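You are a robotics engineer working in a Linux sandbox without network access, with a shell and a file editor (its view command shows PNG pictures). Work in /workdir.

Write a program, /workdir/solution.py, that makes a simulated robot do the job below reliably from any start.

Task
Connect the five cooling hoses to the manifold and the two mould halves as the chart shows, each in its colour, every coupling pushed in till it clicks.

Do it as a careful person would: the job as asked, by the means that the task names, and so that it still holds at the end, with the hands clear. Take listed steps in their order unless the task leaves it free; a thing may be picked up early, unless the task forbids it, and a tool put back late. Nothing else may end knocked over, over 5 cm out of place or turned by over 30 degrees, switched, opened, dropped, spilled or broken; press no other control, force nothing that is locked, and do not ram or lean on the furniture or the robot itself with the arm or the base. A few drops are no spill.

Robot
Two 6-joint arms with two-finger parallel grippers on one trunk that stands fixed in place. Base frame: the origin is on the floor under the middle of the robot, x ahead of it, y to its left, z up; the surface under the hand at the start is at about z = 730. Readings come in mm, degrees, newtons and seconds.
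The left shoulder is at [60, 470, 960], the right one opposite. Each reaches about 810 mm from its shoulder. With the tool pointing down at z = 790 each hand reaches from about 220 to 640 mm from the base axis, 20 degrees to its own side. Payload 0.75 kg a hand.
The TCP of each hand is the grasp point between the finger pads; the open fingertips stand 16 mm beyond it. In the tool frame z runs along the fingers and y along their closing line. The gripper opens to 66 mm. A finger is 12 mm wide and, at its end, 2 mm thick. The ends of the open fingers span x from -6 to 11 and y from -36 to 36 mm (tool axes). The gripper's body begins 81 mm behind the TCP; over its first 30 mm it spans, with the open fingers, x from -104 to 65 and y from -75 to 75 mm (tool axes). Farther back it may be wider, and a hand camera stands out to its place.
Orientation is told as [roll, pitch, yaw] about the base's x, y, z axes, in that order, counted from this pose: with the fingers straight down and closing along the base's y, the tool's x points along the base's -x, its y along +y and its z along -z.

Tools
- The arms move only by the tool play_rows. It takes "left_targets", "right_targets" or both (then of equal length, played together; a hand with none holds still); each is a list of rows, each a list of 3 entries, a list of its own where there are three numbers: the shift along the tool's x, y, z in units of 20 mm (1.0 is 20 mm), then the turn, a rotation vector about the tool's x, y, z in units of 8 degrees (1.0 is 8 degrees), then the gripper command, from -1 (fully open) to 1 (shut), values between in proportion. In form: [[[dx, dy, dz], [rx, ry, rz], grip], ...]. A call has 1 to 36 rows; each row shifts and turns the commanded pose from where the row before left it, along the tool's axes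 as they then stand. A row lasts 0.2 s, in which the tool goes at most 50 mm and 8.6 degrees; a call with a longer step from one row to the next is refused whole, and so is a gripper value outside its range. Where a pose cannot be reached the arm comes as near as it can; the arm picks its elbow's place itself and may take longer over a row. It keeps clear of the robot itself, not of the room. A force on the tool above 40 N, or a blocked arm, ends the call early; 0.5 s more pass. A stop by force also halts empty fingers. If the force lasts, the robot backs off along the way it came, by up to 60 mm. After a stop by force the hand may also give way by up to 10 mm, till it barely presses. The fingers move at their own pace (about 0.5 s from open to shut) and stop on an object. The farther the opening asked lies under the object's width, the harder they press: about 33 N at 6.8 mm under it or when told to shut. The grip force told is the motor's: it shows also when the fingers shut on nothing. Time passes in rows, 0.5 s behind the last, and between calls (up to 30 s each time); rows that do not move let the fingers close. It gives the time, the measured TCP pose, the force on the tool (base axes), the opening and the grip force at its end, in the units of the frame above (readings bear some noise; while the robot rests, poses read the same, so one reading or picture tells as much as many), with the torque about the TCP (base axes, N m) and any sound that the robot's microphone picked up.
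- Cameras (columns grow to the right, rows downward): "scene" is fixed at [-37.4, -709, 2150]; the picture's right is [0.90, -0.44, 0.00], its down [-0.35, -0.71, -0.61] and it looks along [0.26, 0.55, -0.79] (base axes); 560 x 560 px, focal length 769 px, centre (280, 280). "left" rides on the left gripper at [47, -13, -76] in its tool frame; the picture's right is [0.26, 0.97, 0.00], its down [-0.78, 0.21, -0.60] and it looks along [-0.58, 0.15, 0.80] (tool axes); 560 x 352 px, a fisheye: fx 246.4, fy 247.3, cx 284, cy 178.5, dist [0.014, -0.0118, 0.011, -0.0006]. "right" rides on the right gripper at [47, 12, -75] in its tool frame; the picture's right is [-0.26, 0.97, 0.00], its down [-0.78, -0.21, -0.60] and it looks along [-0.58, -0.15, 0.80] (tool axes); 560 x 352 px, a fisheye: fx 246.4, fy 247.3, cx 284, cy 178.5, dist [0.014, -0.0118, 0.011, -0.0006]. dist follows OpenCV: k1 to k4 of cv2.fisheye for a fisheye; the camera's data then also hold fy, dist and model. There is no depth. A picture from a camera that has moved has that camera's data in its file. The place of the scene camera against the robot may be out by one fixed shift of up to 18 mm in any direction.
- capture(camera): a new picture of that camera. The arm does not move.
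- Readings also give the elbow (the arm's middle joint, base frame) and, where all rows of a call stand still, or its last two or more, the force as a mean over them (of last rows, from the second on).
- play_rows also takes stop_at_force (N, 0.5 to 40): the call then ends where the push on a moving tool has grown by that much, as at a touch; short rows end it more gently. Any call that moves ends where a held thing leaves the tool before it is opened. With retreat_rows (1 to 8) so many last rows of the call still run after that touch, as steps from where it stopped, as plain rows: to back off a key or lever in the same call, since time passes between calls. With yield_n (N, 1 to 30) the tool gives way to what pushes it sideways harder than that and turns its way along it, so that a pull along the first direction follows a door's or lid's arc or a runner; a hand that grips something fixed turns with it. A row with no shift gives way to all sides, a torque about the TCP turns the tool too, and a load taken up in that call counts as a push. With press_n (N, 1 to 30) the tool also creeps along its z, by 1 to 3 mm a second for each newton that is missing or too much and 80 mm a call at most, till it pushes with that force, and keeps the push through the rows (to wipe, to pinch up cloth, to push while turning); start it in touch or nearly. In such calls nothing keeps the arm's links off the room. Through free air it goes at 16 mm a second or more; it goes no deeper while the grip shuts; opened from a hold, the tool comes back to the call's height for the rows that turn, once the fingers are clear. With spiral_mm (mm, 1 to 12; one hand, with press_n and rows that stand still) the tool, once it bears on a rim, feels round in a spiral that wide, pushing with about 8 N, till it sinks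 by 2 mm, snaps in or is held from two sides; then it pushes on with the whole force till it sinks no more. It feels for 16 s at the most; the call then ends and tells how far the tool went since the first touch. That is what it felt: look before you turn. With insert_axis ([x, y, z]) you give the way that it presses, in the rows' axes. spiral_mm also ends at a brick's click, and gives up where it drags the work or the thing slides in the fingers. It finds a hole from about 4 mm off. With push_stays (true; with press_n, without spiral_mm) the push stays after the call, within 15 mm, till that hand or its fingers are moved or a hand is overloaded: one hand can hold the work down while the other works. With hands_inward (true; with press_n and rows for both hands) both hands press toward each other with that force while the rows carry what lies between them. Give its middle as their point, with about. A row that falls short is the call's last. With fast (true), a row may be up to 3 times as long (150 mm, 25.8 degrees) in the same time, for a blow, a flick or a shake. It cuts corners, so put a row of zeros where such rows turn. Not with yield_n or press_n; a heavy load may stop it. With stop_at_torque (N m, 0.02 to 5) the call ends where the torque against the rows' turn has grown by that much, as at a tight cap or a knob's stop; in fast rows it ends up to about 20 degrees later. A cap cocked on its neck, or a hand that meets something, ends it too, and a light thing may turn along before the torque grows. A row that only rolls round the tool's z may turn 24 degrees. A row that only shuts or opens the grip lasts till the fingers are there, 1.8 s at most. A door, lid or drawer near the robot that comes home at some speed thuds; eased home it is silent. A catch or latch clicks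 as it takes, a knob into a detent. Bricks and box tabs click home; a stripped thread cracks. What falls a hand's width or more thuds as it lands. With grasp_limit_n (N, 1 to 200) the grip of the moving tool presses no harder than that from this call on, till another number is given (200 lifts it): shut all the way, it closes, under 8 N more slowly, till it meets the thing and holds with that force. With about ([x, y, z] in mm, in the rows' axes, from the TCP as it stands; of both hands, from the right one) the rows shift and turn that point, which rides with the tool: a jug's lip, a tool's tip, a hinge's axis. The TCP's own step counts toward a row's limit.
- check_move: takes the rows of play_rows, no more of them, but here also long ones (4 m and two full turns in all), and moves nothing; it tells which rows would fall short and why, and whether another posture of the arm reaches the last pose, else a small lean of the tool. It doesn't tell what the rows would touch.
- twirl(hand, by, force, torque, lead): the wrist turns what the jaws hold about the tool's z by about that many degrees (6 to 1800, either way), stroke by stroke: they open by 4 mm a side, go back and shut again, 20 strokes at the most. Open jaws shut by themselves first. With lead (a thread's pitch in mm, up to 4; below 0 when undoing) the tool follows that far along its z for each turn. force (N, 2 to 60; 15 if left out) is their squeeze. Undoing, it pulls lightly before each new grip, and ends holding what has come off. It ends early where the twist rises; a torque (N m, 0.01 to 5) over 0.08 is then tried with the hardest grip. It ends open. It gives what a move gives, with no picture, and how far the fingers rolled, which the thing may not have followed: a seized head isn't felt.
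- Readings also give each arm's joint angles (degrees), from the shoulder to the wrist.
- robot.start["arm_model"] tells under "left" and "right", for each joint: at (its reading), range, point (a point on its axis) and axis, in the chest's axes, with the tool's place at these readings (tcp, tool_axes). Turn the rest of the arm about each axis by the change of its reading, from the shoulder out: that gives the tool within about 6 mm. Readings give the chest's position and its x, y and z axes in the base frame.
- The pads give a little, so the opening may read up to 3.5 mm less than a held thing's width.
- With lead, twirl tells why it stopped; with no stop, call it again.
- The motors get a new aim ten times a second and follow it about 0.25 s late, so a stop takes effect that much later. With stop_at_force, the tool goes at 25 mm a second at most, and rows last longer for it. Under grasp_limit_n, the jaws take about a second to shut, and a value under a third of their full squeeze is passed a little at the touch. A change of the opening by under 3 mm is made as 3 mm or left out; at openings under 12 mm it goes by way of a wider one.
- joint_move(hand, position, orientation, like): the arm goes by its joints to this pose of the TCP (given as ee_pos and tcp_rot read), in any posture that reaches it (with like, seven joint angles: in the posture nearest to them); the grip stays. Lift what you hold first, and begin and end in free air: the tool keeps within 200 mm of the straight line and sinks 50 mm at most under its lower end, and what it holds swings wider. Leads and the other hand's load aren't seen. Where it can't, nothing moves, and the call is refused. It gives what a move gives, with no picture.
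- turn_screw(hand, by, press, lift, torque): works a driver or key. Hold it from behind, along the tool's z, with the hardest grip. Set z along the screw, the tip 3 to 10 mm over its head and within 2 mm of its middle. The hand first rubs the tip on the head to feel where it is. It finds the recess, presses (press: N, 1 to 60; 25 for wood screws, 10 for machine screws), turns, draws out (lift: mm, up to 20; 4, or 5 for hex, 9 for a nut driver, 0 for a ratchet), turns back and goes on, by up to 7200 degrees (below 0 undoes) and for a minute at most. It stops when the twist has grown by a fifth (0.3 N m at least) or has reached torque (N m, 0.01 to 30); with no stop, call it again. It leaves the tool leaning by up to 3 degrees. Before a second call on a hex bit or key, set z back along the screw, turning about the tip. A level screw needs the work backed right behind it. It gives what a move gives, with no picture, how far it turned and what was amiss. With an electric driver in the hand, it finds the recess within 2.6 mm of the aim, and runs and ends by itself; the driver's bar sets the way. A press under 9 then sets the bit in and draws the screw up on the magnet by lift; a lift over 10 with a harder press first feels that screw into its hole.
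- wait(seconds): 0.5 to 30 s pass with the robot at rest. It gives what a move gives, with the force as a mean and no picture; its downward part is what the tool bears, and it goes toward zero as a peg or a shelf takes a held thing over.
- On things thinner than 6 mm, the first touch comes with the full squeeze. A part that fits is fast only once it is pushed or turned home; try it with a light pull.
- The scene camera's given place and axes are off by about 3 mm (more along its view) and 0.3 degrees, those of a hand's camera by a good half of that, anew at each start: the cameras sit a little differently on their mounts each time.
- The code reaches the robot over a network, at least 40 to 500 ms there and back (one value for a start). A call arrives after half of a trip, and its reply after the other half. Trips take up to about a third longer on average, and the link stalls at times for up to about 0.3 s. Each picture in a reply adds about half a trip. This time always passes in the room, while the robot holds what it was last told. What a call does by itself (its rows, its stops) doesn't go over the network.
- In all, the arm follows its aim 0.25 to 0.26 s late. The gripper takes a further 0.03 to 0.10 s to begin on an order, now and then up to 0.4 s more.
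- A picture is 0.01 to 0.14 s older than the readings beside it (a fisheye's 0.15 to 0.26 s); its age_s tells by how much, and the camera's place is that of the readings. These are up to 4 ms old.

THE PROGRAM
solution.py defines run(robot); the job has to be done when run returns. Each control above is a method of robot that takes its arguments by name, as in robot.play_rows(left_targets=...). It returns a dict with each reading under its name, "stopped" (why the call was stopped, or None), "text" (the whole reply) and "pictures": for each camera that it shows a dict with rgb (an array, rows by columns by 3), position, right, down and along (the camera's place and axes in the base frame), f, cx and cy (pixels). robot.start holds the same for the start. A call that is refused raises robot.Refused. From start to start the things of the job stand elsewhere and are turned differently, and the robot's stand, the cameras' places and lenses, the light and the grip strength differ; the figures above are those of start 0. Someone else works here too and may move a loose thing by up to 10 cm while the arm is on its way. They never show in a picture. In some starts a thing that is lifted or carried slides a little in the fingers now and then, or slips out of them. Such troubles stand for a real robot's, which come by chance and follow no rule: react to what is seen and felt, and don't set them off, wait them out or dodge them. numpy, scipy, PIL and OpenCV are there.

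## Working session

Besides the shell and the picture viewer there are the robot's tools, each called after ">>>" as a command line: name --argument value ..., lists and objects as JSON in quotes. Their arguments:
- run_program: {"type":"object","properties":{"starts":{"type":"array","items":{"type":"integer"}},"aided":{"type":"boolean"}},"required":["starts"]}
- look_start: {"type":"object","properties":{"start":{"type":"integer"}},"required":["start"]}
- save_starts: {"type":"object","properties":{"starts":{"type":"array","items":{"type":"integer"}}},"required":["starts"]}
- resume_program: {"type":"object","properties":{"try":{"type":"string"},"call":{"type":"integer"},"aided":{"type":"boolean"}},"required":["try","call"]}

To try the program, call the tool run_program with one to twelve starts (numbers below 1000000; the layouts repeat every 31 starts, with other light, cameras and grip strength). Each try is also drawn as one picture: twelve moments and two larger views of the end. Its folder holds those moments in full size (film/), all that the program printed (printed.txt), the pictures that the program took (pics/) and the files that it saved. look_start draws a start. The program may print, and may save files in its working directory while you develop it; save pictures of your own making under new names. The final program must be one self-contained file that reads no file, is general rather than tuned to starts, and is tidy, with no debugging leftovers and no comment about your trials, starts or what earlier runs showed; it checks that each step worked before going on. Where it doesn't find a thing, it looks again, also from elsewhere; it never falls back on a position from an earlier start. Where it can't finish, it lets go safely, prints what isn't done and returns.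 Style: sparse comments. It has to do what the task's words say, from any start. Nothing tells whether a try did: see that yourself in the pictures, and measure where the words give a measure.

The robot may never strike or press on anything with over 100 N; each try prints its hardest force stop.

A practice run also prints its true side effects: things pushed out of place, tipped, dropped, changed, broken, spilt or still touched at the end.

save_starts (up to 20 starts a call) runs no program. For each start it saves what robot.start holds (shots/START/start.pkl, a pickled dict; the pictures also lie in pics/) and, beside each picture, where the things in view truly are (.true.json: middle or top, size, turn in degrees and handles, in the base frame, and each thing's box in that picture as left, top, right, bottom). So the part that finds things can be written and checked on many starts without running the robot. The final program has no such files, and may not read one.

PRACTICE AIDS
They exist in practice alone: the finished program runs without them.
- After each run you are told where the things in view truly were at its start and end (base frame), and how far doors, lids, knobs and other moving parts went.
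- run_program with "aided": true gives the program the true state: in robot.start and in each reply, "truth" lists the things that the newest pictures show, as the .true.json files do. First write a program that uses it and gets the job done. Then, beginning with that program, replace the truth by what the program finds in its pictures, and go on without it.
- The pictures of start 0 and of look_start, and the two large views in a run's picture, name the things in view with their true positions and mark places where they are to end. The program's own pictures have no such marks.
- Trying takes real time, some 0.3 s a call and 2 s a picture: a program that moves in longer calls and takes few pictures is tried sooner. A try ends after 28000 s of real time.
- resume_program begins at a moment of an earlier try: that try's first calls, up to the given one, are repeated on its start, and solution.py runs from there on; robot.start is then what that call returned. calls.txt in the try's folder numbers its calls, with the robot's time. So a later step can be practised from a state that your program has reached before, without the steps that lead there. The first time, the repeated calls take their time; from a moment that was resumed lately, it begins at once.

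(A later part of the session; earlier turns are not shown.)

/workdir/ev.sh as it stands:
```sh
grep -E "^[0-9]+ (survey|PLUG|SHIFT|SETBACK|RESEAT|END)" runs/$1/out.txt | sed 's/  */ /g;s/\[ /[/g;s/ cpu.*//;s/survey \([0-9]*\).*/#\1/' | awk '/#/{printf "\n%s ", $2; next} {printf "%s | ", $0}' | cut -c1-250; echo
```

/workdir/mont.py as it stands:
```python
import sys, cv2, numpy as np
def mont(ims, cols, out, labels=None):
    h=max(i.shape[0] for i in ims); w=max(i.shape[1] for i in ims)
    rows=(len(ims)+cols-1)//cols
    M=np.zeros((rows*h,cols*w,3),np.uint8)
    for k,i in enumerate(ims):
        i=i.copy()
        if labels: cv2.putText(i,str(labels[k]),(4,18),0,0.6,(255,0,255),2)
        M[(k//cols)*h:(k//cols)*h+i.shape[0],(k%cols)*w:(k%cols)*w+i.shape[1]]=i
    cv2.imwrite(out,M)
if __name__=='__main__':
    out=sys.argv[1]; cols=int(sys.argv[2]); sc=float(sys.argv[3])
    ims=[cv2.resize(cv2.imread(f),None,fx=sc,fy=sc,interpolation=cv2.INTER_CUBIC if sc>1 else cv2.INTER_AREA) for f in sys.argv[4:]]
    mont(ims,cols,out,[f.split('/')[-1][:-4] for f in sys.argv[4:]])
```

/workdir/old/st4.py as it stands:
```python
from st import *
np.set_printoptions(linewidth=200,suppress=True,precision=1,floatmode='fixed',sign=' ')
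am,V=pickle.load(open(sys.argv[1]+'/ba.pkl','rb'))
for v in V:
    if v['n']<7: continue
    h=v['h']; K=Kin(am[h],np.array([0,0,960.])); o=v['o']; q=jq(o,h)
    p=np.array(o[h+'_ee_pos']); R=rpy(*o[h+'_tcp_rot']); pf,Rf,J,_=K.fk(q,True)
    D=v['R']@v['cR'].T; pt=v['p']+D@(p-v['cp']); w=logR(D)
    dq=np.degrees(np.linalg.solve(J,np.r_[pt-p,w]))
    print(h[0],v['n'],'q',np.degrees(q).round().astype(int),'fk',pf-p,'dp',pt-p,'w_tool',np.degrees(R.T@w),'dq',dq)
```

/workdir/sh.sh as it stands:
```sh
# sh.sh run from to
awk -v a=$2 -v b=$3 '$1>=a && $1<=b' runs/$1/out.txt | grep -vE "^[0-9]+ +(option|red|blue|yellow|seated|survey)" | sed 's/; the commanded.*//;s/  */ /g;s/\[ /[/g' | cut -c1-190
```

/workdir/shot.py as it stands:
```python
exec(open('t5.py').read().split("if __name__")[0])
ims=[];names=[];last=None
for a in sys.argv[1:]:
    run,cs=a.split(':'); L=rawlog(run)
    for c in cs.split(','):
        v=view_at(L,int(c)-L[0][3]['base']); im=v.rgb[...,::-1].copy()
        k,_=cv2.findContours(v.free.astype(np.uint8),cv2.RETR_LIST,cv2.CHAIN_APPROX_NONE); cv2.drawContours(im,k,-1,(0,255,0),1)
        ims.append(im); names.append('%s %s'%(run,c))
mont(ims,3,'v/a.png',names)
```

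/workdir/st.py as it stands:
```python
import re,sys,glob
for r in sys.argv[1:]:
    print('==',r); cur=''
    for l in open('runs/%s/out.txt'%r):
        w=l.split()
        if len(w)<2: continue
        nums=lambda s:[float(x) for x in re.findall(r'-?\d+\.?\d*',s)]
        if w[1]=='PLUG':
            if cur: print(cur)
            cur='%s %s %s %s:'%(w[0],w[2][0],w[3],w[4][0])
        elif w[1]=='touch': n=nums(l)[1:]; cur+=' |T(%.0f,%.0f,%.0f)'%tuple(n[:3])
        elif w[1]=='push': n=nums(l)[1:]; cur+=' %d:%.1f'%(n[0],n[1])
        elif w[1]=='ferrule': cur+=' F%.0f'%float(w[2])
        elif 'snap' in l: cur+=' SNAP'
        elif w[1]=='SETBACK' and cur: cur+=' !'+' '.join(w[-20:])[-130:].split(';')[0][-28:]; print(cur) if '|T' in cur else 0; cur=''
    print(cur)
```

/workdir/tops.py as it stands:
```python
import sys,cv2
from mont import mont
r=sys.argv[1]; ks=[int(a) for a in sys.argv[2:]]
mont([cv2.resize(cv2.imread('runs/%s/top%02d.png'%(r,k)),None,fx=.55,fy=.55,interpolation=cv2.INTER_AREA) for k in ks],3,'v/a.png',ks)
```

>>> run_program --starts '[33,55,59,52,32,34]' --aided true

```text
start 33: the program ran to its end; ended at 1254 s after 702 calls; force stops 0; side effects: none; picture: runs/031_start33/film.png
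truly, at the start (base frame, mm): blue hose middle [277.0, 318.0, 734.0]; blue hose coupling middle [330.0, 545.0, 738.0], turned 168.0 degrees; blue hose coupling middle [229.0, 89.0, 738.0], turned -9.0 degrees; blue hose middle [287.0, 177.0, 736.0]; blue hose coupling middle [266.0, 410.0, 738.0], turned -167.0 degrees; blue hose coupling middle [291.0, -57.0, 738.0], turned -3.0 degrees; red hose middle [338.0, 241.0, 735.0]; red hose coupling middle [369.0, 473.0, 738.0], turned 174.0 degrees; red hose coupling middle [309.0, 9.0, 738.0], turned -7.0 degrees; red hose middle [373.0, 144.0, 736.0]; red hose coupling middle [342.0, 376.0, 738.0], turned -156.0 degrees; red hose coupling middle [402.0, -88.0, 738.0], turned 7.0 degrees; yellow hose middle [376.0, 58.0, 740.0]; yellow hose coupling middle [419.0, 200.0, 738.0], turned 163.0 degrees; yellow hose coupling middle [348.0, -88.0, 738.0], turned -11.0 degrees; green riser block middle [270.0, -295.0, 755.0], turned -90.0 degrees
truly, at the end (base frame, mm): blue hose middle [326.0, 345.0, 761.0]; blue hose coupling middle [447.0, 422.0, 775.0], turned -91.0 degrees; blue hose coupling middle [447.0, 276.0, 775.0], turned -91.0 degrees; blue hose middle [329.0, 139.0, 761.0]; blue hose coupling middle [447.0, 232.0, 775.0], turned -85.0 degrees; blue hose coupling middle [447.0, 55.0, 775.0], turned 92.0 degrees; red hose middle [336.0, 291.0, 754.0]; red hose coupling middle [447.0, 378.0, 774.0], turned 75.0 degrees; red hose coupling middle [447.0, 188.0, 775.0], turned 91.0 degrees; red hose middle [333.0, 36.0, 768.0]; red hose coupling middle [447.0, 144.0, 775.0], turned 89.0 degrees; red hose coupling middle [447.0, -77.0, 775.0], turned 89.0 degrees; yellow hose middle [365.0, -10.0, 771.0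]; yellow hose coupling middle [447.0, 11.0, 775.0], turned 88.0 degrees; yellow hose coupling middle [447.0, -34.0, 775.0], turned 92.0 degrees; green riser block middle [270.0, -295.0, 755.0], turned -90.0 degrees
Setback: the coupling did not click

start 55: the program ran to its end; ended at 1304 s after 766 calls; force stops 0; side effects: none; picture: runs/031_start55/film.png
truly, at the start (base frame, mm): blue hose middle [225.0, 193.0, 734.0]; blue hose coupling middle [223.0, 427.0, 738.0], turned -179.0 degrees; blue hose coupling middle [230.0, -41.0, 738.0], turned 1.0 degrees; blue hose middle [289.0, 70.0, 734.0]; blue hose coupling middle [287.0, 304.0, 738.0], turned -179.0 degrees; blue hose coupling middle [293.0, -164.0, 738.0], turned 1.0 degrees; red hose middle [346.0, 277.0, 735.0]; red hose coupling middle [383.0, 508.0, 738.0], turned 171.0 degrees; red hose coupling middle [313.0, 45.0, 738.0], turned -8.0 degrees; red hose middle [431.0, 143.0, 735.0]; red hose coupling middle [423.0, 375.0, 738.0], turned -170.0 degrees; red hose coupling middle [397.0, -87.0, 738.0], turned -14.0 degrees; yellow hose middle [404.0, 150.0, 738.0]; yellow hose coupling middle [372.0, 296.0, 738.0], turned -167.0 degrees; yellow hose coupling middle [446.0, 7.0, 738.0], turned 16.0 degrees; green riser block middle [360.0, -345.0, 755.0], turned -90.0 degrees
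truly, at the end (base frame, mm): blue hose middle [329.0, 90.0, 755.0]; blue hose coupling middle [446.0, 182.0, 774.0], turned -78.0 degrees; blue hose coupling middle [446.0, 5.0, 774.0], turned 105.0 degrees; blue hose middle [328.0, 295.0, 753.0]; blue hose coupling middle [447.0, 372.0, 775.0], turned 86.0 degrees; blue hose coupling middle [447.0, 226.0, 774.0], turned -111.0 degrees; red hose middle [330.0, 230.0, 756.0]; red hose coupling middle [447.0, 328.0, 775.0], turned -90.0 degrees; red hose coupling middle [447.0, 138.0, 774.0], turned -99.0 degrees; red hose middle [335.0, -22.0, 764.0]; red hose coupling middle [447.0, 94.0, 775.0], turned 89.0 degrees; red hose coupling middle [447.0, -127.0, 775.0], turned 89.0 degrees; yellow hose middle [365.0, -68.0, 770.0]; yellow hose coupling middle [447.0, -39.0, 775.0], turned 88.0 degrees; yellow hose coupling middle [446.0, -84.0, 775.0], turned 92.0 degrees; green riser block middle [270.0, -345.0, 755.0], turned -90.0 degrees
Setback: the fingers did not shut on it
Setback: the fingers came down on something

start 59: the program ran to its end; ended at 1295 s after 733 calls; force stops 0; side effects: none; picture: runs/031_start59/film.png
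truly, at the start (base frame, mm): blue hose middle [321.0, 187.0, 738.0]; blue hose coupling middle [284.0, 415.0, 738.0], turned 180.0 degrees; blue hose coupling middle [419.0, -20.0, 745.0], turned 39.0 degrees; blue hose middle [311.0, 100.0, 734.0]; blue hose coupling middle [323.0, 334.0, 738.0], turned 179.0 degrees; blue hose coupling middle [288.0, -133.0, 738.0], turned -6.0 degrees; red hose middle [345.0, 218.0, 735.0]; red hose coupling middle [350.0, 452.0, 738.0], turned 179.0 degrees; red hose coupling middle [343.0, -16.0, 738.0], turned -1.0 degrees; red hose middle [426.0, 126.0, 734.0]; red hose coupling middle [450.0, 358.0, 738.0], turned 170.0 degrees; red hose coupling middle [422.0, -108.0, 738.0], turned 22.0 degrees; yellow hose middle [454.0, 177.0, 735.0]; yellow hose coupling middle [462.0, 326.0, 738.0], turned 178.0 degrees; yellow hose coupling middle [443.0, 29.0, 738.0], turned -5.0 degrees; green riser block middle [320.0, -345.0, 755.0], turned -90.0 degrees
truly, at the end (base frame, mm): blue hose middle [379.0, 98.0, 760.0]; blue hose coupling middle [497.0, 182.0, 775.0], turned 92.0 degrees; blue hose coupling middle [497.0, 5.0, 775.0], turned -88.0 degrees; blue hose middle [377.0, 295.0, 757.0]; blue hose coupling middle [497.0, 372.0, 775.0], turned 88.0 degrees; blue hose coupling middle [497.0, 226.0, 775.0], turned 90.0 degrees; red hose middle [383.0, -20.0, 764.0]; red hose coupling middle [497.0, 94.0, 775.0], turned -96.0 degrees; red hose coupling middle [497.0, -127.0, 775.0], turned 90.0 degrees; red hose middle [381.0, 230.0, 755.0]; red hose coupling middle [497.0, 328.0, 775.0], turned 89.0 degrees; red hose coupling middle [497.0, 138.0, 775.0], turned 95.0 degrees; yellow hose middle [414.0, -66.0, 774.0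]; yellow hose coupling middle [497.0, -39.0, 775.0], turned 89.0 degrees; yellow hose coupling middle [495.0, -84.0, 774.0], turned 93.0 degrees; green riser block middle [320.0, -345.0, 755.0], turned -90.0 degrees
Setback: the fingers did not shut on it
Setback: the hose is caught
Setback: the coupling slipped out

start 52: the program ran to its end; ended at 2077 s after 1092 calls; force stops 1, the hardest at 40 N; side effects: none; picture: runs/031_start52/film.png
truly, at the start (base frame, mm): blue hose middle [327.0, 254.0, 734.0]; blue hose coupling middle [358.0, 486.0, 738.0], turned 175.0 degrees; blue hose coupling middle [297.0, 22.0, 738.0], turned -6.0 degrees; blue hose middle [334.0, 106.0, 737.0]; blue hose coupling middle [286.0, 335.0, 738.0], turned -159.0 degrees; blue hose coupling middle [360.0, -127.0, 738.0], turned 3.0 degrees; red hose middle [378.0, 161.0, 735.0]; red hose coupling middle [388.0, 395.0, 738.0], turned 178.0 degrees; red hose coupling middle [371.0, -73.0, 738.0], turned -2.0 degrees; red hose middle [446.0, 126.0, 735.0]; red hose coupling middle [443.0, 360.0, 738.0], turned -179.0 degrees; red hose coupling middle [452.0, -108.0, 738.0], turned 1.0 degrees; yellow hose middle [432.0, 105.0, 735.0]; yellow hose coupling middle [434.0, 254.0, 738.0], turned -1.0 degrees; yellow hose coupling middle [429.0, -44.0, 738.0], turned 180.0 degrees; green riser block middle [320.0, -345.0, 755.0], turned -90.0 degrees
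truly, at the end (base frame, mm): blue hose middle [379.0, 86.0, 760.0]; blue hose coupling middle [497.0, 182.0, 775.0], turned 91.0 degrees; blue hose coupling middle [497.0, 4.0, 775.0], turned 93.0 degrees; blue hose middle [377.0, 298.0, 759.0]; blue hose coupling middle [497.0, 372.0, 775.0], turned 90.0 degrees; blue hose coupling middle [497.0, 226.0, 775.0], turned 90.0 degrees; red hose middle [461.0, 242.0, 772.0]; red hose coupling middle [497.0, 328.0, 774.0], turned 60.0 degrees; red hose coupling middle [429.0, 61.0, 739.0], turned 170.0 degrees; red hose middle [385.0, -8.0, 757.0]; red hose coupling middle [496.0, 94.0, 774.0], turned -89.0 degrees; red hose coupling middle [497.0, -127.0, 775.0], turned -93.0 degrees; yellow hose middle [413.0, -62.0, 777.0]; yellow hose coupling middle [496.0, -38.0, 775.0], turned 88.0 degrees; yellow hose coupling middle [495.0, -84.0, 775.0], turned 91.0 degrees; green riser block middle [410.0, -345.0, 755.0], turned -90.0 degrees
Setback: the coupling did not click
Setback: the hose is caught
Setback: the hose is caught
Setback: it is not where it was

start 32: the program ran to its end; ended at 1276 s after 657 calls; force stops 0; side effects: none; picture: runs/031_start32/film.png
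truly, at the start (base frame, mm): blue hose middle [290.0, 245.0, 734.0]; blue hose coupling middle [299.0, 479.0, 738.0], turned 178.0 degrees; blue hose coupling middle [284.0, 11.0, 738.0], turned -2.0 degrees; blue hose middle [341.0, 71.0, 734.0]; blue hose coupling middle [330.0, 305.0, 738.0], turned -177.0 degrees; blue hose coupling middle [355.0, -162.0, 738.0], turned 3.0 degrees; red hose middle [350.0, 243.0, 735.0]; red hose coupling middle [344.0, 477.0, 738.0], turned -178.0 degrees; red hose coupling middle [358.0, 9.0, 738.0], turned 2.0 degrees; red hose middle [398.0, 151.0, 735.0]; red hose coupling middle [403.0, 385.0, 738.0], turned 179.0 degrees; red hose coupling middle [395.0, -83.0, 738.0], turned -1.0 degrees; yellow hose middle [462.0, 105.0, 735.0]; yellow hose coupling middle [450.0, 253.0, 738.0], turned 5.0 degrees; yellow hose coupling middle [475.0, -44.0, 738.0], turned -174.0 degrees; green riser block middle [320.0, -295.0, 755.0], turned -90.0 degrees
truly, at the end (base frame, mm): blue hose middle [377.0, 346.0, 760.0]; blue hose coupling middle [497.0, 422.0, 775.0], turned 89.0 degrees; blue hose coupling middle [497.0, 276.0, 775.0], turned 88.0 degrees; blue hose middle [379.0, 140.0, 758.0]; blue hose coupling middle [497.0, 232.0, 775.0], turned -88.0 degrees; blue hose coupling middle [497.0, 55.0, 775.0], turned -125.0 degrees; red hose middle [380.0, 282.0, 757.0]; red hose coupling middle [497.0, 378.0, 775.0], turned 88.0 degrees; red hose coupling middle [497.0, 188.0, 775.0], turned -92.0 degrees; red hose middle [388.0, 22.0, 760.0]; red hose coupling middle [497.0, 144.0, 775.0], turned 91.0 degrees; red hose coupling middle [497.0, -77.0, 774.0], turned 139.0 degrees; yellow hose middle [415.0, -10.0, 768.0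]; yellow hose coupling middle [497.0, 11.0, 774.0], turned 69.0 degrees; yellow hose coupling middle [497.0, -33.0, 775.0], turned 92.0 degrees; green riser block middle [320.0, -295.0, 755.0], turned -90.0 degrees
Setback: the fingers did not shut on it
Setback: the fingers did not shut on it

start 34: the program ran to its end; ended at 1274 s after 626 calls; force stops 0; side effects: none; picture: runs/031_start34/film.png
truly, at the start (base frame, mm): blue hose middle [303.0, 173.0, 734.0]; blue hose coupling middle [307.0, 407.0, 738.0], turned 179.0 degrees; blue hose coupling middle [301.0, -61.0, 738.0], turned -1.0 degrees; blue hose middle [321.0, 102.0, 734.0]; blue hose coupling middle [329.0, 336.0, 738.0], turned 178.0 degrees; blue hose coupling middle [316.0, -132.0, 738.0], turned -1.0 degrees; red hose middle [345.0, 168.0, 735.0]; red hose coupling middle [345.0, 402.0, 738.0], turned -180.0 degrees; red hose coupling middle [349.0, -66.0, 738.0], turned 1.0 degrees; red hose middle [440.0, 215.0, 735.0]; red hose coupling middle [486.0, 445.0, 738.0], turned 169.0 degrees; red hose coupling middle [396.0, -15.0, 738.0], turned -11.0 degrees; yellow hose middle [462.0, 40.0, 735.0]; yellow hose coupling middle [476.0, 189.0, 738.0], turned -6.0 degrees; yellow hose coupling middle [447.0, -108.0, 738.0], turned 175.0 degrees; green riser block middle [320.0, -345.0, 755.0], turned -90.0 degrees
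truly, at the end (base frame, mm): blue hose middle [376.0, 296.0, 762.0]; blue hose coupling middle [497.0, 372.0, 775.0], turned 88.0 degrees; blue hose coupling middle [497.0, 226.0, 775.0], turned 89.0 degrees; blue hose middle [378.0, 91.0, 764.0]; blue hose coupling middle [497.0, 182.0, 775.0], turned -92.0 degrees; blue hose coupling middle [497.0, 5.0, 775.0], turned -91.0 degrees; red hose middle [394.0, 197.0, 763.0]; red hose coupling middle [497.0, 327.0, 775.0], turned 90.0 degrees; red hose coupling middle [497.0, 137.0, 775.0], turned -93.0 degrees; red hose middle [388.0, -3.0, 754.0]; red hose coupling middle [497.0, 95.0, 775.0], turned -92.0 degrees; red hose coupling middle [497.0, -127.0, 775.0], turned -94.0 degrees; yellow hose middle [415.0, -61.0, 768.0]; yellow hose coupling middle [497.0, -39.0, 774.0], turned 81.0 degrees; yellow hose coupling middle [497.0, -84.0, 775.0], turned 92.0 degrees; green riser block middle [320.0, -345.0, 755.0], turned -90.0 degrees
Setback: the coupling slipped out
Setback: the fingers came down on something
```

```bash
cd /workdir; python3 st4.py 031; sh ev.sh 031_start52
```

```text
A left multi  5 miss 00010 | held y 1.1 m 1.01 first touch [ 1.5  0.3 -0.4] true [-1.2 -1.7  1.6] [5.9 2.9 1.5]
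A left single 1 miss 0 | held y 0.4 m 0.90 first touch [ 1.7 -0.2  0.1] true [-0.5 -1.2  0. ] [0. 0. 0.]
B left multi  5 miss 00010 | held y 1.3 m 1.03 first touch [ 1.1  0.  -0.2] true [-0.3 -2.5  1. ] [4.7 2.1 1.1]
B left single 1 miss 0 | held y 1.0 m 1.02 first touch [ 1.9  0.4 -0.7] true [-6.3  1.9  1.6] [0. 0. 0.]
1 left multi  1 miss 0 | held y 0.4 m 0.56 first touch [ 0.5 -0.5 -0.9] true [ 7.2 -0.7 -0.7] [0. 0. 0.]
1 left single 5 miss 00000 | held y 0.9 m 0.49 first touch [ 0.8 -0.  -0.2] true [-1.9 -2.  -0.1] [3.4 3.5 1.2]
2 left multi  2 miss 10 | held y -0.3 m 0.52 first touch [-0.6  0.2 -1.5] true [ 3.8 -0.4 -2.2] [2.7 0.5 1.8]
2 left single 4 miss 0000 | held y 1.1 m 0.63 first touch [ 1.  -0.1 -0. ] true [-2.  -1.8 -0.3] [4.  3.7 2. ]
3 left multi  4 miss 000!0 | held y 1.2 m 0.67 first touch [ 0.4 -0.3 -0.2] true [-0.9 -2.1 -0.4] [4.2 3.1 1.9]
3 left single 2 miss 00 | held y 0.8 m 0.64 first touch [ 0.9 -0.9 -0.3] true [-2.8  0.5 -0.8] [2.  1.7 0.4]
4 left multi  1 miss 0 | held y 0.1 m 0.59 first touch [ 0.4 -0.7 -0.2] true [-4.2 -1.3  1.7] [0. 0. 0.]
4 left single 6 miss 0!00000 | held y 1.3 m 0.68 first touch [ 1.2 -0.4  0.1] true [-2.3 -1.5  0.7] [5.1 2.6 2.8]
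C left multi  3 miss 000 | held y 0.4 m 0.91 first touch [ 0.  -0.7  0.3] true [ 0.5  1.4 -0.9] [4.3 1.7 0.6]
C left single 2 miss 01 | held y 1.2 m 0.77 first touch [ 0.2 -0.8  0.6] true [-0.2 -3.3  0.8] [1.  3.5 1.7]
C right single 1 miss 0 | held y -0.7 m 0.98 first touch [ 1.1  0.  -1. ] true [-11.   -2.7   3. ] [0. 0. 0.]
D left multi  2 miss 00 | held y 1.0 m 0.97 first touch [ 0.8 -0.3 -0.2] true [-5.  -0.8 -1.3] [1.4 0.8 0.4]
D left single 2 miss 10 | held y 0.6 m 0.99 first touch [-2.1 -1.6 -0.9] true [-1.9  2.6 -1. ] [1.4 2.5 4. ]
D right multi  2 miss 00 | held y -0.8 m 0.91 first touch [1.1 0.1 0.2] true [ 0.1 -2.8  3.2] [0.5 3.8 2. ]
E left single 4 miss 0010 | held y 0.8 m 1.06 first touch [-1.  -1.1 -0.3] true [-1.8 -2.8 -1.4] [5.5 3.5 1.5]
E right multi  2 miss 00 | held y 0.3 m 1.05 first touch [-1.   1.3  0.4] true [-0.9  1.1 -2.6] [2.  1.8 0.8]
F right multi  4 miss 1010 | held y 0.6 m 1.04 first touch [ 0.2  0.7 -0.1] true [-3.3 -1.9  0.1] [4.2 2.4 2.4]
F right single 2 miss 10 | held y -0.8 m 0.99 first touch [0.5 1.1 0.2] true [0.2 2.4 1.6] [5.  1.8 1.2]


#1 26 PLUG yellow E left [-79. -411.7 10.6 -91.5 27.8 7. ] 25.0 | 
#2 94 SHIFT yellow D right False [-135.5 -395.8 20.8 109.5 3.9 0. ] 22.0 by [-109.2 -470.1 141.6 109.5] 112 to [-90. -370. 30. 94.5] | 
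#3 126 PLUG yellow D right [-126.8 -260.5 10.8 80.2 25.5 -7. ] 25.0 | 
#4 181 SHIFT red F right False [-59.3 -438.9 7.4 -85.6 1.9 13. ] 22.0 by [-89.1 -384.2 85. -85.6] 85 to [-105. -490. 30. -85.6] | 
#5 214 PLUG red F right [-109.8 -522.8 9.3 -89.8 18.7 0. ] 30.0 | 
#6 259 PLUG red 4 left [-117.2 -139.4 11.8 68.5 23.7 20. ] 30.0 | 
#7 306 PLUG red B left [-121.7 9.6 8.7 83. 21.4 0. ] 30.0 | 
#8 365 SHIFT red 3 left False [-179.2 -230.7 16. -95.5 16. 13. ] 22.0 by [-182.4 -139.8 175. -95.5] 175 to [-90. -175. 30. -95.5] | 
#9 399 PLUG red 3 left [-87. -379.1 11.4 -66. 29.1 -7. ] 30.0 | 459 SETBACK the coupling did not click | 470 RESEAT 3 [-12. -234. 46.] | 
#10 492 SHIFT red 3 left False [-170.6 -343.9 42.7 -99.7 0. 0. ] 22.0 by [-158.1 -270.9 97.7 -99.7] 93 to [-120. -295. 30. -99.7] | 508 SETBACK the hose is caught | 
#11 531 SHIFT red 3 left False [-163.7 -141.7 16.8 -104.5 -4. 0. ] 22.0 by [-145.9 -72.9 166.9 -104.5] 175 to [-60. -85. 30. -104.5] | 
#12 562 PLUG blue C left [-209.8 -344.4 8.5 -95.5 20.1 0. ] 21.0 | 
#13 616 SHIFT blue 2 left True [-210. -28. 9.2 -93.4 19.4 0. ] 30.0 by [-208.9 -9.8 85. -93.4] 85 to [-165. -25. 30. -93.4] | 
#14 652 SHIFT blue 2 left True [-169.5 -26.2 7.2 78.7 1.1 0. ] 30.0 by [-169.7 -27.2 85. 78.7] 85 to [-135. 5. 30. 78.7] | 
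#15 689 SHIFT blue 2 left True [-139.8 -1.9 7.3 81.1 2. 0. ] 30.0 by [-140.1 -3.8 85. 81.1] 85 to [-90. 20. 30. 81.1] | 720 RESEAT F [-14.5 -499.2 46. ] | 
#16 770 SHIFT blue 2 left True [-109.4 -10.7 8.7 -110.3 19.4 0. ] 30.0 by [-103.1 6.4 85. -110.3] 85 to [-105. 35. 30. -110.3] | 
#17 808 PLUG blue 2 left [-120. -9.7 10.8 71. 21. -14. ] 25.0 | 
#18 852 PLUG blue A left [-234.8 -16.3 9.6 106.7 20.7 0. ] 30.0 | 
#19 898 SHIFT blue 1 right False [-139.1 -321.8 15.3 108. 24. 0. ] 22.0 by [-148.9 -291.7 85. 108. ] 85 to [-210. -325. 30. 93.] | 917 SETBACK the hose is caught | 
#20 940 SHIFT blue 1 left False [-164.2 -271. 20.4 -72.3 14. 0. ] 17.0 by [-191.1 -186.9 108. -72.3] 108 to [-135. -250. 30. -57.3] | 
#21 972 PLUG blue 1 left [-112.4 -328.7 13.2 -64.2 1.8 0. ] 30.0 | 
#22 
#23 
#24 
#25 1063 SHIFT red 3 left False [-73.1 -180.8 71.4 -2.7 -20. 0. ] 22.0 by [-159.9 -178.2 138. -2.7] 138 to [-210. -250. 30. -92.7] | 1066 SETBACK it is not where it was | 
#26 
#27 1092 END False ['1', '2', '4', 'A', 'B', 'C', 'D', 'E', 'F'] | 
```

```bash
cd /workdir; sh sh.sh 031_start52 399 561; python3 tops.py 031_start52 7 8 9 10 11 12 13 22 25
```

```text
399 PLUG red 3 left [-87. -379.1 11.4 -66. 29.1 -7. ] 30.0 cpu 141
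402 hover [-84.2 -385.3 8.4] [1.1 -1.8 -1.9] -66 1 m 1.06 TRUE [-0. -6.2 1.2] tilt 90
404 hover [-83.5 -386.2 8.2] [0.6 -0.9 -0.2] -66 1 m 1.06 TRUE [-0.7 -5.2 1.4] tilt 90
409 down 5.0 [1.1 4.3 3.8 0.2 -0.3 0.3] [-5.8 6.5 2.2]
410 down 2.0 [0.6 2.5 0.9 0.1 -0.3 0.2] [-5.8 6.4 3.1]
411 down -1.0 [0.8 2.3 0.8 0.1 -0.3 0.3] [-7.1 8.7 6.7]
413 shut 14.4 [2.1 1.7 1.2 0.1 -0. 0.5] [-0.7 1.8 0.4]
414 carry 0 [-1.3 -0.3 -5.3] [5.9 -6.5 -4.7] 14.4
415 carry 1 [0.6 1.5 -1.1] [6.5 -5.9 -5.2] 14.4
416 carry 2 [0.1 0.5 1.4] [6.5 -6.8 -4.7] 14.4
417 carry 3 [-2.2 -6.3 2.1] [6.9 -9.5 -5.2] 14.4
419 held [-7.3 2.2 19. ] from [-3.6 -0. 17.1] ang [0.3 15.9] 26 m 0.70 ['C', '3'] now [-43.4 -0.4 -6.7] TRUE [-1.6 -7.4 2.7] tilt 75
421 rings ['C', '3'] [-28.4 -1.5 -3.5]
424 near [-3. -0.9 0.1]
425 touch [-0.3 0.3 -0.9] [-7.2 2.3 1.5]
426 push 6 [6.6 0.2 2.8] [-10.5 4.5 0.6]
427 push 10 [8.5 0.3 2.8] [-19.3 5.2 5. ]
428 push 14 [9.5 -0.3 -0.1] [-18.8 0.7 3.7]
429 push 17 [11.2 0.2 -0.5] [-22.5 4.7 -0.8]
430 push 20 [13. 0.3 -2. ] [-18.9 -1.8 1.1]
431 push 23 [13.6 0.4 -1.4] [-22.9 1. 1. ]
438 ferrule 8.6 [-1.2 0.2 -0.1 -0. -0.1 -0.1]
439 push 12 [-6.1 -0.2 0.4] [-16.8 2.9 1.4]
440 push 17 [-5.3 -2.5 2. ] [-22.4 4.5 2.2]
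441 push 21 [-5.1 -2.3 1.7] [-27.3 3.4 2.3]
442 push 25 [-5. -2.5 1.4] [-27.3 2.4 3.8]
443 push 28 [-4.5 -2.7 1.5] [-26.8 -0.9 3.1]
448 ferrule 12.4 [0.3 -1. 0.1 -0.1 -0.1 -0. ]
449 push 12 [1.9 0.1 -0.3] [-20.6 5.2 1.3]
450 push 17 [2.5 -0.5 0.4] [-21.6 2.9 3.4]
451 push 21 [2.9 -1. 0.1] [-26.4 2.3 4.6]
452 push 25 [3.3 -1.4 0.9] [-32.3 7. 5.9]
453 push 28 [38.3 19. 11.6] [-6.9 -5.4 1.3]
459 ferrule 0.0 [-0.5 0.7 -0.2 0. 0.1 0.1]
459 SETBACK the coupling did not click
464 seats B [-11.9 -1. -0. ] 1.06
467 seats 3 [-18.8 6.7 -0.1] 0.07 4 [-13.3 -0.2 0. ] 1.06
470 seats D [-11.9 2.1 -0.1] 0.83 E [-13.4 -0.1 0. ] 1.05 F [-12.7 1.1 0.1] 1.05
470 RESEAT 3 [-12. -234. 46.] cpu 144
473 reseat 3 [-13.3 8.5 -0. ] 0.4220678008481565 TRUE [-3.5 -12. -28.3] tilt 57
478 ferrule 0.0 [0.9 -2.1 0.3 -0. 0.2 -0.2]
492 SHIFT red 3 left False [-170.6 -343.9 42.7 -99.7 0. 0. ] 22.0 by [-158.1 -270.9 97.7 -99.7] 93 to [-120. -295. 30. -99.7] cpu 155
495 hover hose [0.5 -0.1 0. ] 0.85
497 hover hose [0.5 -0.1 0. ] 0.86
500 down 5.0 [0.3 1. 6.1 -0.1 0. 0.1] [-0.1 0.1 2. ]
501 down 2.0 [-0.1 1.7 1.2 -0.1 -0.3 -0.2] [-4.6 7.2 2.1]
502 down -1.0 [0. 1.2 -0.7 -0.1 -0.2 -0.1] [-2.4 4.1 1.6]
503 shut 6.0 [0.5 0.4 -1.7 -0.1 -0.1 -0. ] [-2.3 4.7 1.7]
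504 carry 0 [0.2 3.5 -8. ] [1.2 -1.7 -4.8] 6.0
505 ** stopped in row 7 (left hand): the force on the tool passed its limit at 40 N (the readings are from after the stop)
505 carry 1 [1. -35.1 13.9] [2.4 -6.1 -4. ] 6.2
508 SETBACK the hose is caught
513 seats B [-11.9 -0.9 -0. ] 1.05
516 seats 4 [-13.5 0.1 0.1] 1.06
519 seats D [-12. 1.7 -0.1] 0.74 E [-13.3 -0.4 0. ] 0.95 F [-14.3 0.8 0. ] 1.05
531 SHIFT red 3 left False [-163.7 -141.7 16.8 -104.5 -4. 0. ] 22.0 by [-145.9 -72.9 166.9 -104.5] 175 to [-60. -85. 30. -104.5] cpu 165
534 hover hose [1.5 -0.4 0. ] 0.89
536 hover hose [0. -0. 0.] 0.89
541 down 5.0 [1.1 -1.5 5.3 -0.4 0.3 0.5] [0.8 -1.4 2.4]
542 down 2.0 [1.7 -0.9 2.1 -0.2 0.2 0.5] [-1.1 1.3 2.9]
543 down -1.0 [0.7 -0.3 -1.4 0. 0.1 0.2] [-3.6 2.7 2.1]
544 shut 6.0 [0.8 -0.2 -1.4 -0.1 0. 0.2] [-2.4 3.7 0.8]
545 carry 0 [1.2 -0.4 -1.8] [0.3 0.3 -4.8] 6.0
546 carry 1 [1.7 -0.9 -2. ] [3.2 -1.5 -8.1] 6.0
547 carry 2 [-2.2 -2.4 0.3] [-7.4 1.3 -1.4] 6.0
```

View /workdir/v/a.png

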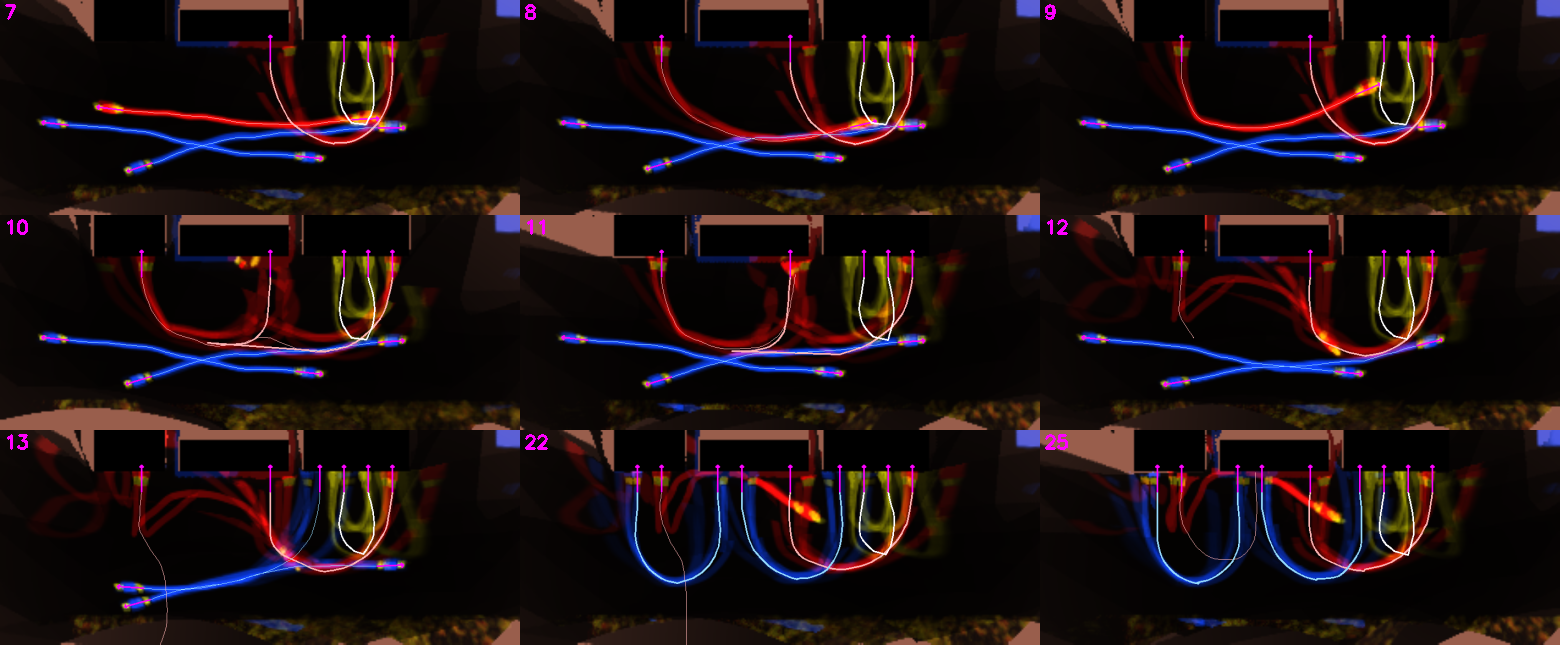

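```bash
cd /workdir; grep -hE "held|PLUG" runs/031_start5[29]/out.txt | sed 's/  */ /g;s/\[ /[/g;s/now.*TRUE/T/;s/cpu.*//' | cut -c1-150; python3 shot.py 031_start52:419,421 031_start52:$(grep -E "held" runs/031_start52/out.txt | awk '{print $1}' | sed -n '4p;5p;8p;9p' | paste -sd,)
```

```text
26 PLUG yellow E left [-79. -411.7 10.6 -91.5 27.8 7. ] 25.0 
46 held [-1.7 1.8 16.4] from [-3.6 0. 17.1] ang [0.2 27.3] 26 m 1.06 [] T [-0.4 -8.5 -2.4] tilt 77
57 held [-0.8 1.3 15.9] from [-3.6 0. 17.1] ang [0.2 29.6] 26 m 1.05 [] T [-0.3 -8.4 -3.2] tilt 76
126 PLUG yellow D right [-126.8 -260.5 10.8 80.2 25.5 -7. ] 25.0 
144 held [-0.1 -0.2 15.2] from [-3.6 0. 17. ] ang [0.3 26.7] 26 m 1.06 ['D', '3'] T [-0.4 -6.6 1.2] tilt 74
214 PLUG red F right [-109.8 -522.8 9.3 -89.8 18.7 0. ] 30.0 
234 held [-5.3 0.2 15.7] from [-3.8 -0. 15.1] ang [0. 17.9] 20 m 1.05 ['F', '4'] T [-1.3 -6.1 1.5] tilt 74
259 PLUG red 4 left [-117.2 -139.4 11.8 68.5 23.7 20. ] 30.0 
281 held [-3.8 1.9 18.4] from [-3.8 -0. 18.2] ang [-0.2 17.4] 20 m 0.78 ['B', '2', '4'] T [2.3 -6.4 -0.7] tilt 75
306 PLUG red B left [-121.7 9.6 8.7 83. 21.4 0. ] 30.0 
325 held [-4. 2.6 15.1] from [-3.8 0. 15. ] ang [0.1 16.8] 20 m 1.06 ['B', '2', '3'] T [2.9 -6.7 3.2] tilt 76
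338 held [-4.5 2.3 15.2] from [-3.8 0. 15. ] ang [-0.1 10.8] 20 m 1.04 ['B', '2', '3'] T [2.3 -7.1 4. ] tilt 81
399 PLUG red 3 left [-87. -379.1 11.4 -66. 29.1 -7. ] 30.0 
419 held [-7.3 2.2 19. ] from [-3.6 -0. 17.1] ang [0.3 15.9] 26 m 0.70 ['C', '3'] T [-1.6 -7.4 2.7] tilt 75
562 PLUG blue C left [-209.8 -344.4 8.5 -95.5 20.1 0. ] 21.0 
580 held [-2.6 2.3 14.7] from [-3.8 -0. 15.1] ang [-0.1 20.1] 20 m 0.85 [] T [0.8 -6.8 2.5] tilt 76
591 held [-2.9 2.1 14.8] from [-3.8 -0. 15.1] ang [-0.1 19.9] 20 m 0.86 [] T [0.7 -6.1 3. ] tilt 76
808 PLUG blue 2 left [-120. -9.7 10.8 71. 21. -14. ] 25.0 
827 held [-4.1 2. 17.8] from [-3.8 -0. 17.6] ang [-0.5 20.3] 20 m 0.65 ['2'] T [2.8 -7.5 2.3] tilt 75
852 PLUG blue A left [-234.8 -16.3 9.6 106.7 20.7 0. ] 30.0 
872 held [-2.5 1.7 14.7] from [-3.8 -0. 15.1] ang [0.1 18.7] 20 m 1.06 ['1', 'A'] T [4.4 -7.2 3.9] tilt 75
972 PLUG blue 1 left [-112.4 -328.7 13.2 -64.2 1.8 0. ] 30.0 
991 held [-3.5 2. 12.5] from [-3.4 0. 12.5] ang [0.1 18.7] 20 m 0.41 [] T [2.7 -7.6 2.1] tilt 75
26 PLUG yellow E left [-67.2 -337.7 12. -92.5 19.3 7. ] 30.0 
46 held [-1.5 0.7 15.4] from [-3.8 -0. 16.2] ang [-0.2 22.2] 20 m 1.04 ['E'] T [6.2 0.9 0.7] tilt 76
73 PLUG yellow D left [-167.1 -257.8 13.1 93.5 7.2 20. ] 30.0 
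172 PLUG yellow D right [-169.9 -295.9 15.7 91.9 25.6 20. ] 25.0 
188 ** stopped in row 6 (right hand): the held thing left the tool; the commanded pose is now the measured one None
210 PLUG red B left [-62.1 -20. 11.2 78.3 20.7 -7. ] 30.0 
228 held [-5.1 0.6 17. ] from [-3.8 -0. 16.3] ang [0.2 18.2] 20 m 1.05 ['B', '2'] T [6.3 -1.4 0.1] tilt 74
289 PLUG red 3 left [-92.9 -361.4 9.5 -60.8 21.5 7. ] 30.0 
307 held [-3.6 0.4 16.4] from [-3.8 0. 16.3] ang [-0. 19.3] 20 m 0.66 ['C', '1', '3', 'D'] T [5.6 -0.1 -0.2] tilt 75
362 PLUG yellow D right [-85.7 -307.9 12.4 62.1 18.4 0. ] 30.0 
386 held [-5.3 -1.4 16.1] from [-3.4 0. 15.6] ang [0.7 31.8] 33 m 0.76 ['D'] T [0.6 1. 5.2] tilt 76
425 PLUG blue C left [-134.6 -403.9 8.8 -73.7 33.1 0. ] 30.0 
445 held [-1.1 0.3 15.3] from [-3.4 0. 16.6] ang [0.2 34. ] 33 m 0.60 ['F'] T [6.4 -0. -1.1] tilt 75
472 PLUG blue 2 left [-234. -34.8 10.3 91.1 24.1 0. ] 30.0 
493 held [-3.9 0.3 15.4] from [-3.8 0. 15.2] ang [0.1 18.7] 20 m 0.53 ['2'] T [6.4 0.1 -0.4] tilt 75
519 PLUG blue A left [-187. -44. 9.7 87.4 20.9 0. ] 25.0 
538 held [-3.5 0.6 15.1] from [-3.8 -0. 15.1] ang [0.1 19.8] 20 m 1.06 ['1', 'A'] T [6.5 -0.8 0.3] tilt 74
562 PLUG blue 1 left [-255.5 -332.5 10.1 -102.1 20.4 -7. ] 30.0 
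582 held [-3.4 0.4 16.3] from [-3.8 -0. 16.3] ang [-0. 20.5] 20 m 0.56 ['1', '4'] T [7.2 -0.7 -0.7] tilt 74
645 PLUG red F right [-161.6 -487. 10.3 -85.7 21.3 7. ] 25.0 
665 held [-6.2 0.7 17.3] from [-3.8 0. 16.4] ang [0.1 17.4] 20 m 1.01 ['F'] T [5.3 0.6 0.4] tilt 75
691 PLUG red 4 left [-214.9 -158.1 8.9 88.5 20.3 0. ] 30.0 
710 held [-5.7 0.7 15.9] from [-3.8 -0. 15. ] ang [0.1 18. ] 20 m 0.71 ['4'] T [5.7 0.2 0.4] tilt 75
```

View /workdir/v/a.png

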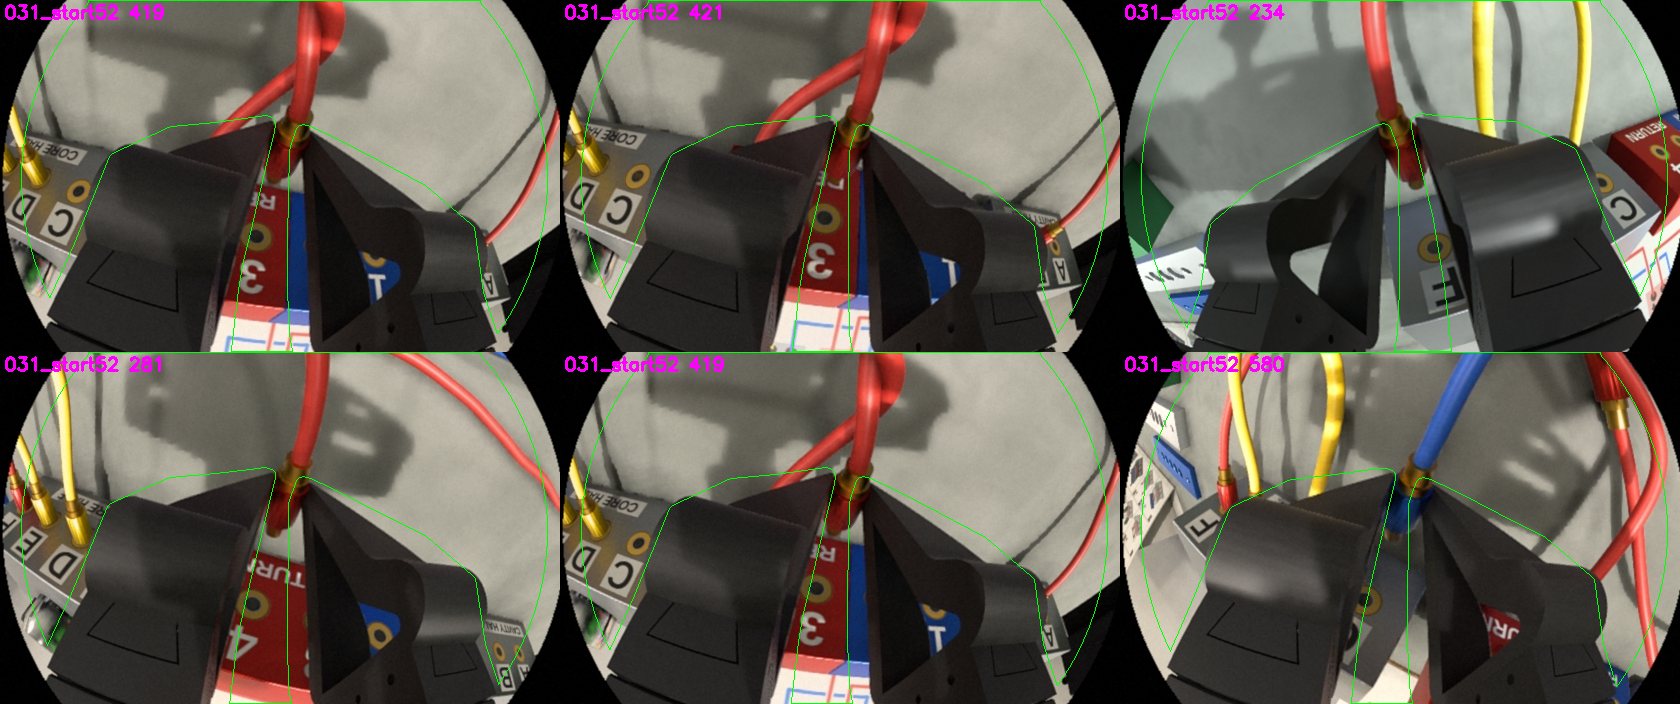

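```bash
cd /workdir; cat > st9.py <<'E'
import sys,re,glob,numpy as np
from collections import Counter
n=lambda s:[float(x) for x in re.findall(r'-?\d+\.?\d*',s)]
C=Counter(); G=[]
for pat in sys.argv[1:]:
  for run in sorted(glob.glob('runs/'+pat+'*')):
    cur=None
    def end():
        if cur and cur['s'] and cur['ent']:
            k=cur['s'].count('|'); C[k,cur['snap']]+=1; G.append(cur['first'][:2])
            if k>1 or not cur['snap']: print(run[5:],cur['head'],cur['s'],cur['snap'])
    for l in open(run+'/out.txt'):
        w=l.split()
        if len(w)<2: continue
        if w[1] in('PLUG','SHIFT','survey','RESEAT','END'):
            end(); cur=dict(head=' '.join(w[:1]+w[3:5]),s='',snap=False,ent=False,first=[]) if w[1]=='PLUG' else None
        if not cur: continue
        if w[1]=='touch': cur['s']='t%.1f'%n(l)[1]; cur['ent']=True; cur['first']=[]
        if w[1]=='missed': cur['ent']=False
        if w[1]=='push': cur['s']+=' %d:%.1f'%tuple(n(l)[1:3]); cur['first'].append(n(l)[2])
        if w[1]=='ferrule': cur['s']+=' | g%.1f'%n(l)[1]
        if 'snap' in l: cur['snap']=True; cur['s']+=' *'
print(C); G=np.array([g for g in G if len(g)==2]); print(np.percentile(G[:,0],[0,2,10,50,90,98,100]),np.percentile(G[:,1],[0,2,10,50,90,98,100]),np.sort(G[:,1]-G[:,0])[:20])
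E
python3 st9.py 027 028 029 030 031
```

```text
027_start53 60 E right t1.6 6:4.7 10:8.3 14:9.5 17:10.6 20:11.8 23:12.2 | g8.4 12:-0.6 17:-0.3 21:0.6 25:0.7 28:1.4 12:1.0 17:1.2 21:2.2 25:4.1 28:4.7 12:3.5 17:3.7 21:4.5 25:4.6 28:4.9 False
028_start46 308 3 left t2.6 6:6.6 10:10.4 14:10.7 17:11.2 20:12.2 23:13.8 | g5.6 12:-1.4 17:-0.7 21:-0.3 25:-0.3 28:-0.1 | g8.7 12:1.9 17:2.9 21:5.2 25:8.2 28:8.3 | g5.6 12:-4.9 17:-2.3 * 21:1.9 True
028_start46 387 B left t0.8 6:4.1 10:7.3 14:8.7 17:9.5 20:10.0 23:10.6 | g5.3 12:-1.2 17:-0.9 21:-0.7 25:-0.8 28:-1.2 | g8.8 12:3.0 17:3.2 21:3.5 25:6.8 28:8.8 | g5.6 12:-2.4 17:-0.2 * 21:3.7 True
029_start67 26 E left t-1.1 6:1.7 10:6.5 14:7.9 17:8.1 20:8.4 23:8.0 | g5.7 12:-4.0 17:-2.9 21:-2.5 25:-2.5 28:-2.0 | g8.6 12:1.7 17:2.2 21:2.2 * 25:6.2 True
029_start68 472 B left t2.7 6:6.9 10:11.2 14:12.4 17:13.4 20:16.3 | g5.4 12:-4.3 17:-2.6 21:-1.3 25:-0.7 28:0.2 | g5.4 12:1.2 17:1.7 21:2.3 * 25:5.8 True
029_start68 713 F right t0.9 6:1.1 10:2.4 13:3.5 14:6.3 17:6.4 20:8.1 23:10.1 | g0.0 False
029_start69 477 3 left t0.9 6:2.6 10:6.6 14:7.4 17:8.0 20:8.2 23:9.2 | g14.7 12:7.8 17:18.4 | g9.2 12:2.4 17:3.4 21:3.9 * 25:9.0 True
030_start42 218 3 left t-0.5 6:-0.2 10:4.0 14:7.1 17:8.7 20:10.1 23:12.7 | g5.6 12:-1.9 17:-0.8 21:-0.5 25:-0.3 28:-0.1 | g8.5 12:2.5 * 17:7.2 True
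030_start50 26 E left t0.1 6:3.7 10:6.6 14:7.7 17:8.0 20:9.0 23:9.5 | g5.6 12:-4.1 17:-3.5 21:-2.1 25:-1.0 28:0.7 | g8.5 12:1.2 17:2.2 21:3.1 * 25:7.5 True
031_start33 420 4 left t0.9 6:6.8 10:6.9 14:7.3 17:7.9 20:8.4 23:12.5 | g0.0 False
031_start52 399 3 left t-0.3 6:6.6 10:8.5 14:9.5 17:11.2 20:13.0 23:13.6 | g8.6 12:-6.1 17:-5.3 21:-5.1 25:-5.0 28:-4.5 | g12.4 12:1.9 17:2.5 21:2.9 25:3.3 28:38.3 | g0.0 False
Counter({(0, True): 182, (1, True): 61, (2, True): 5, (1, False): 3, (3, True): 2, (3, False): 1})
[-0.6    1.136  3.     4.7    6.57   7.594  8.9  ] [ 2.1    4.2    6.6    8.5   10.17  10.994 12.1  ] [0.1 0.5 0.7 1.2 1.2 1.3 1.3 1.3 1.4 1.5 1.6 1.6 1.8 1.8 1.8 1.8 1.9 1.9
 2.  2. ]
```

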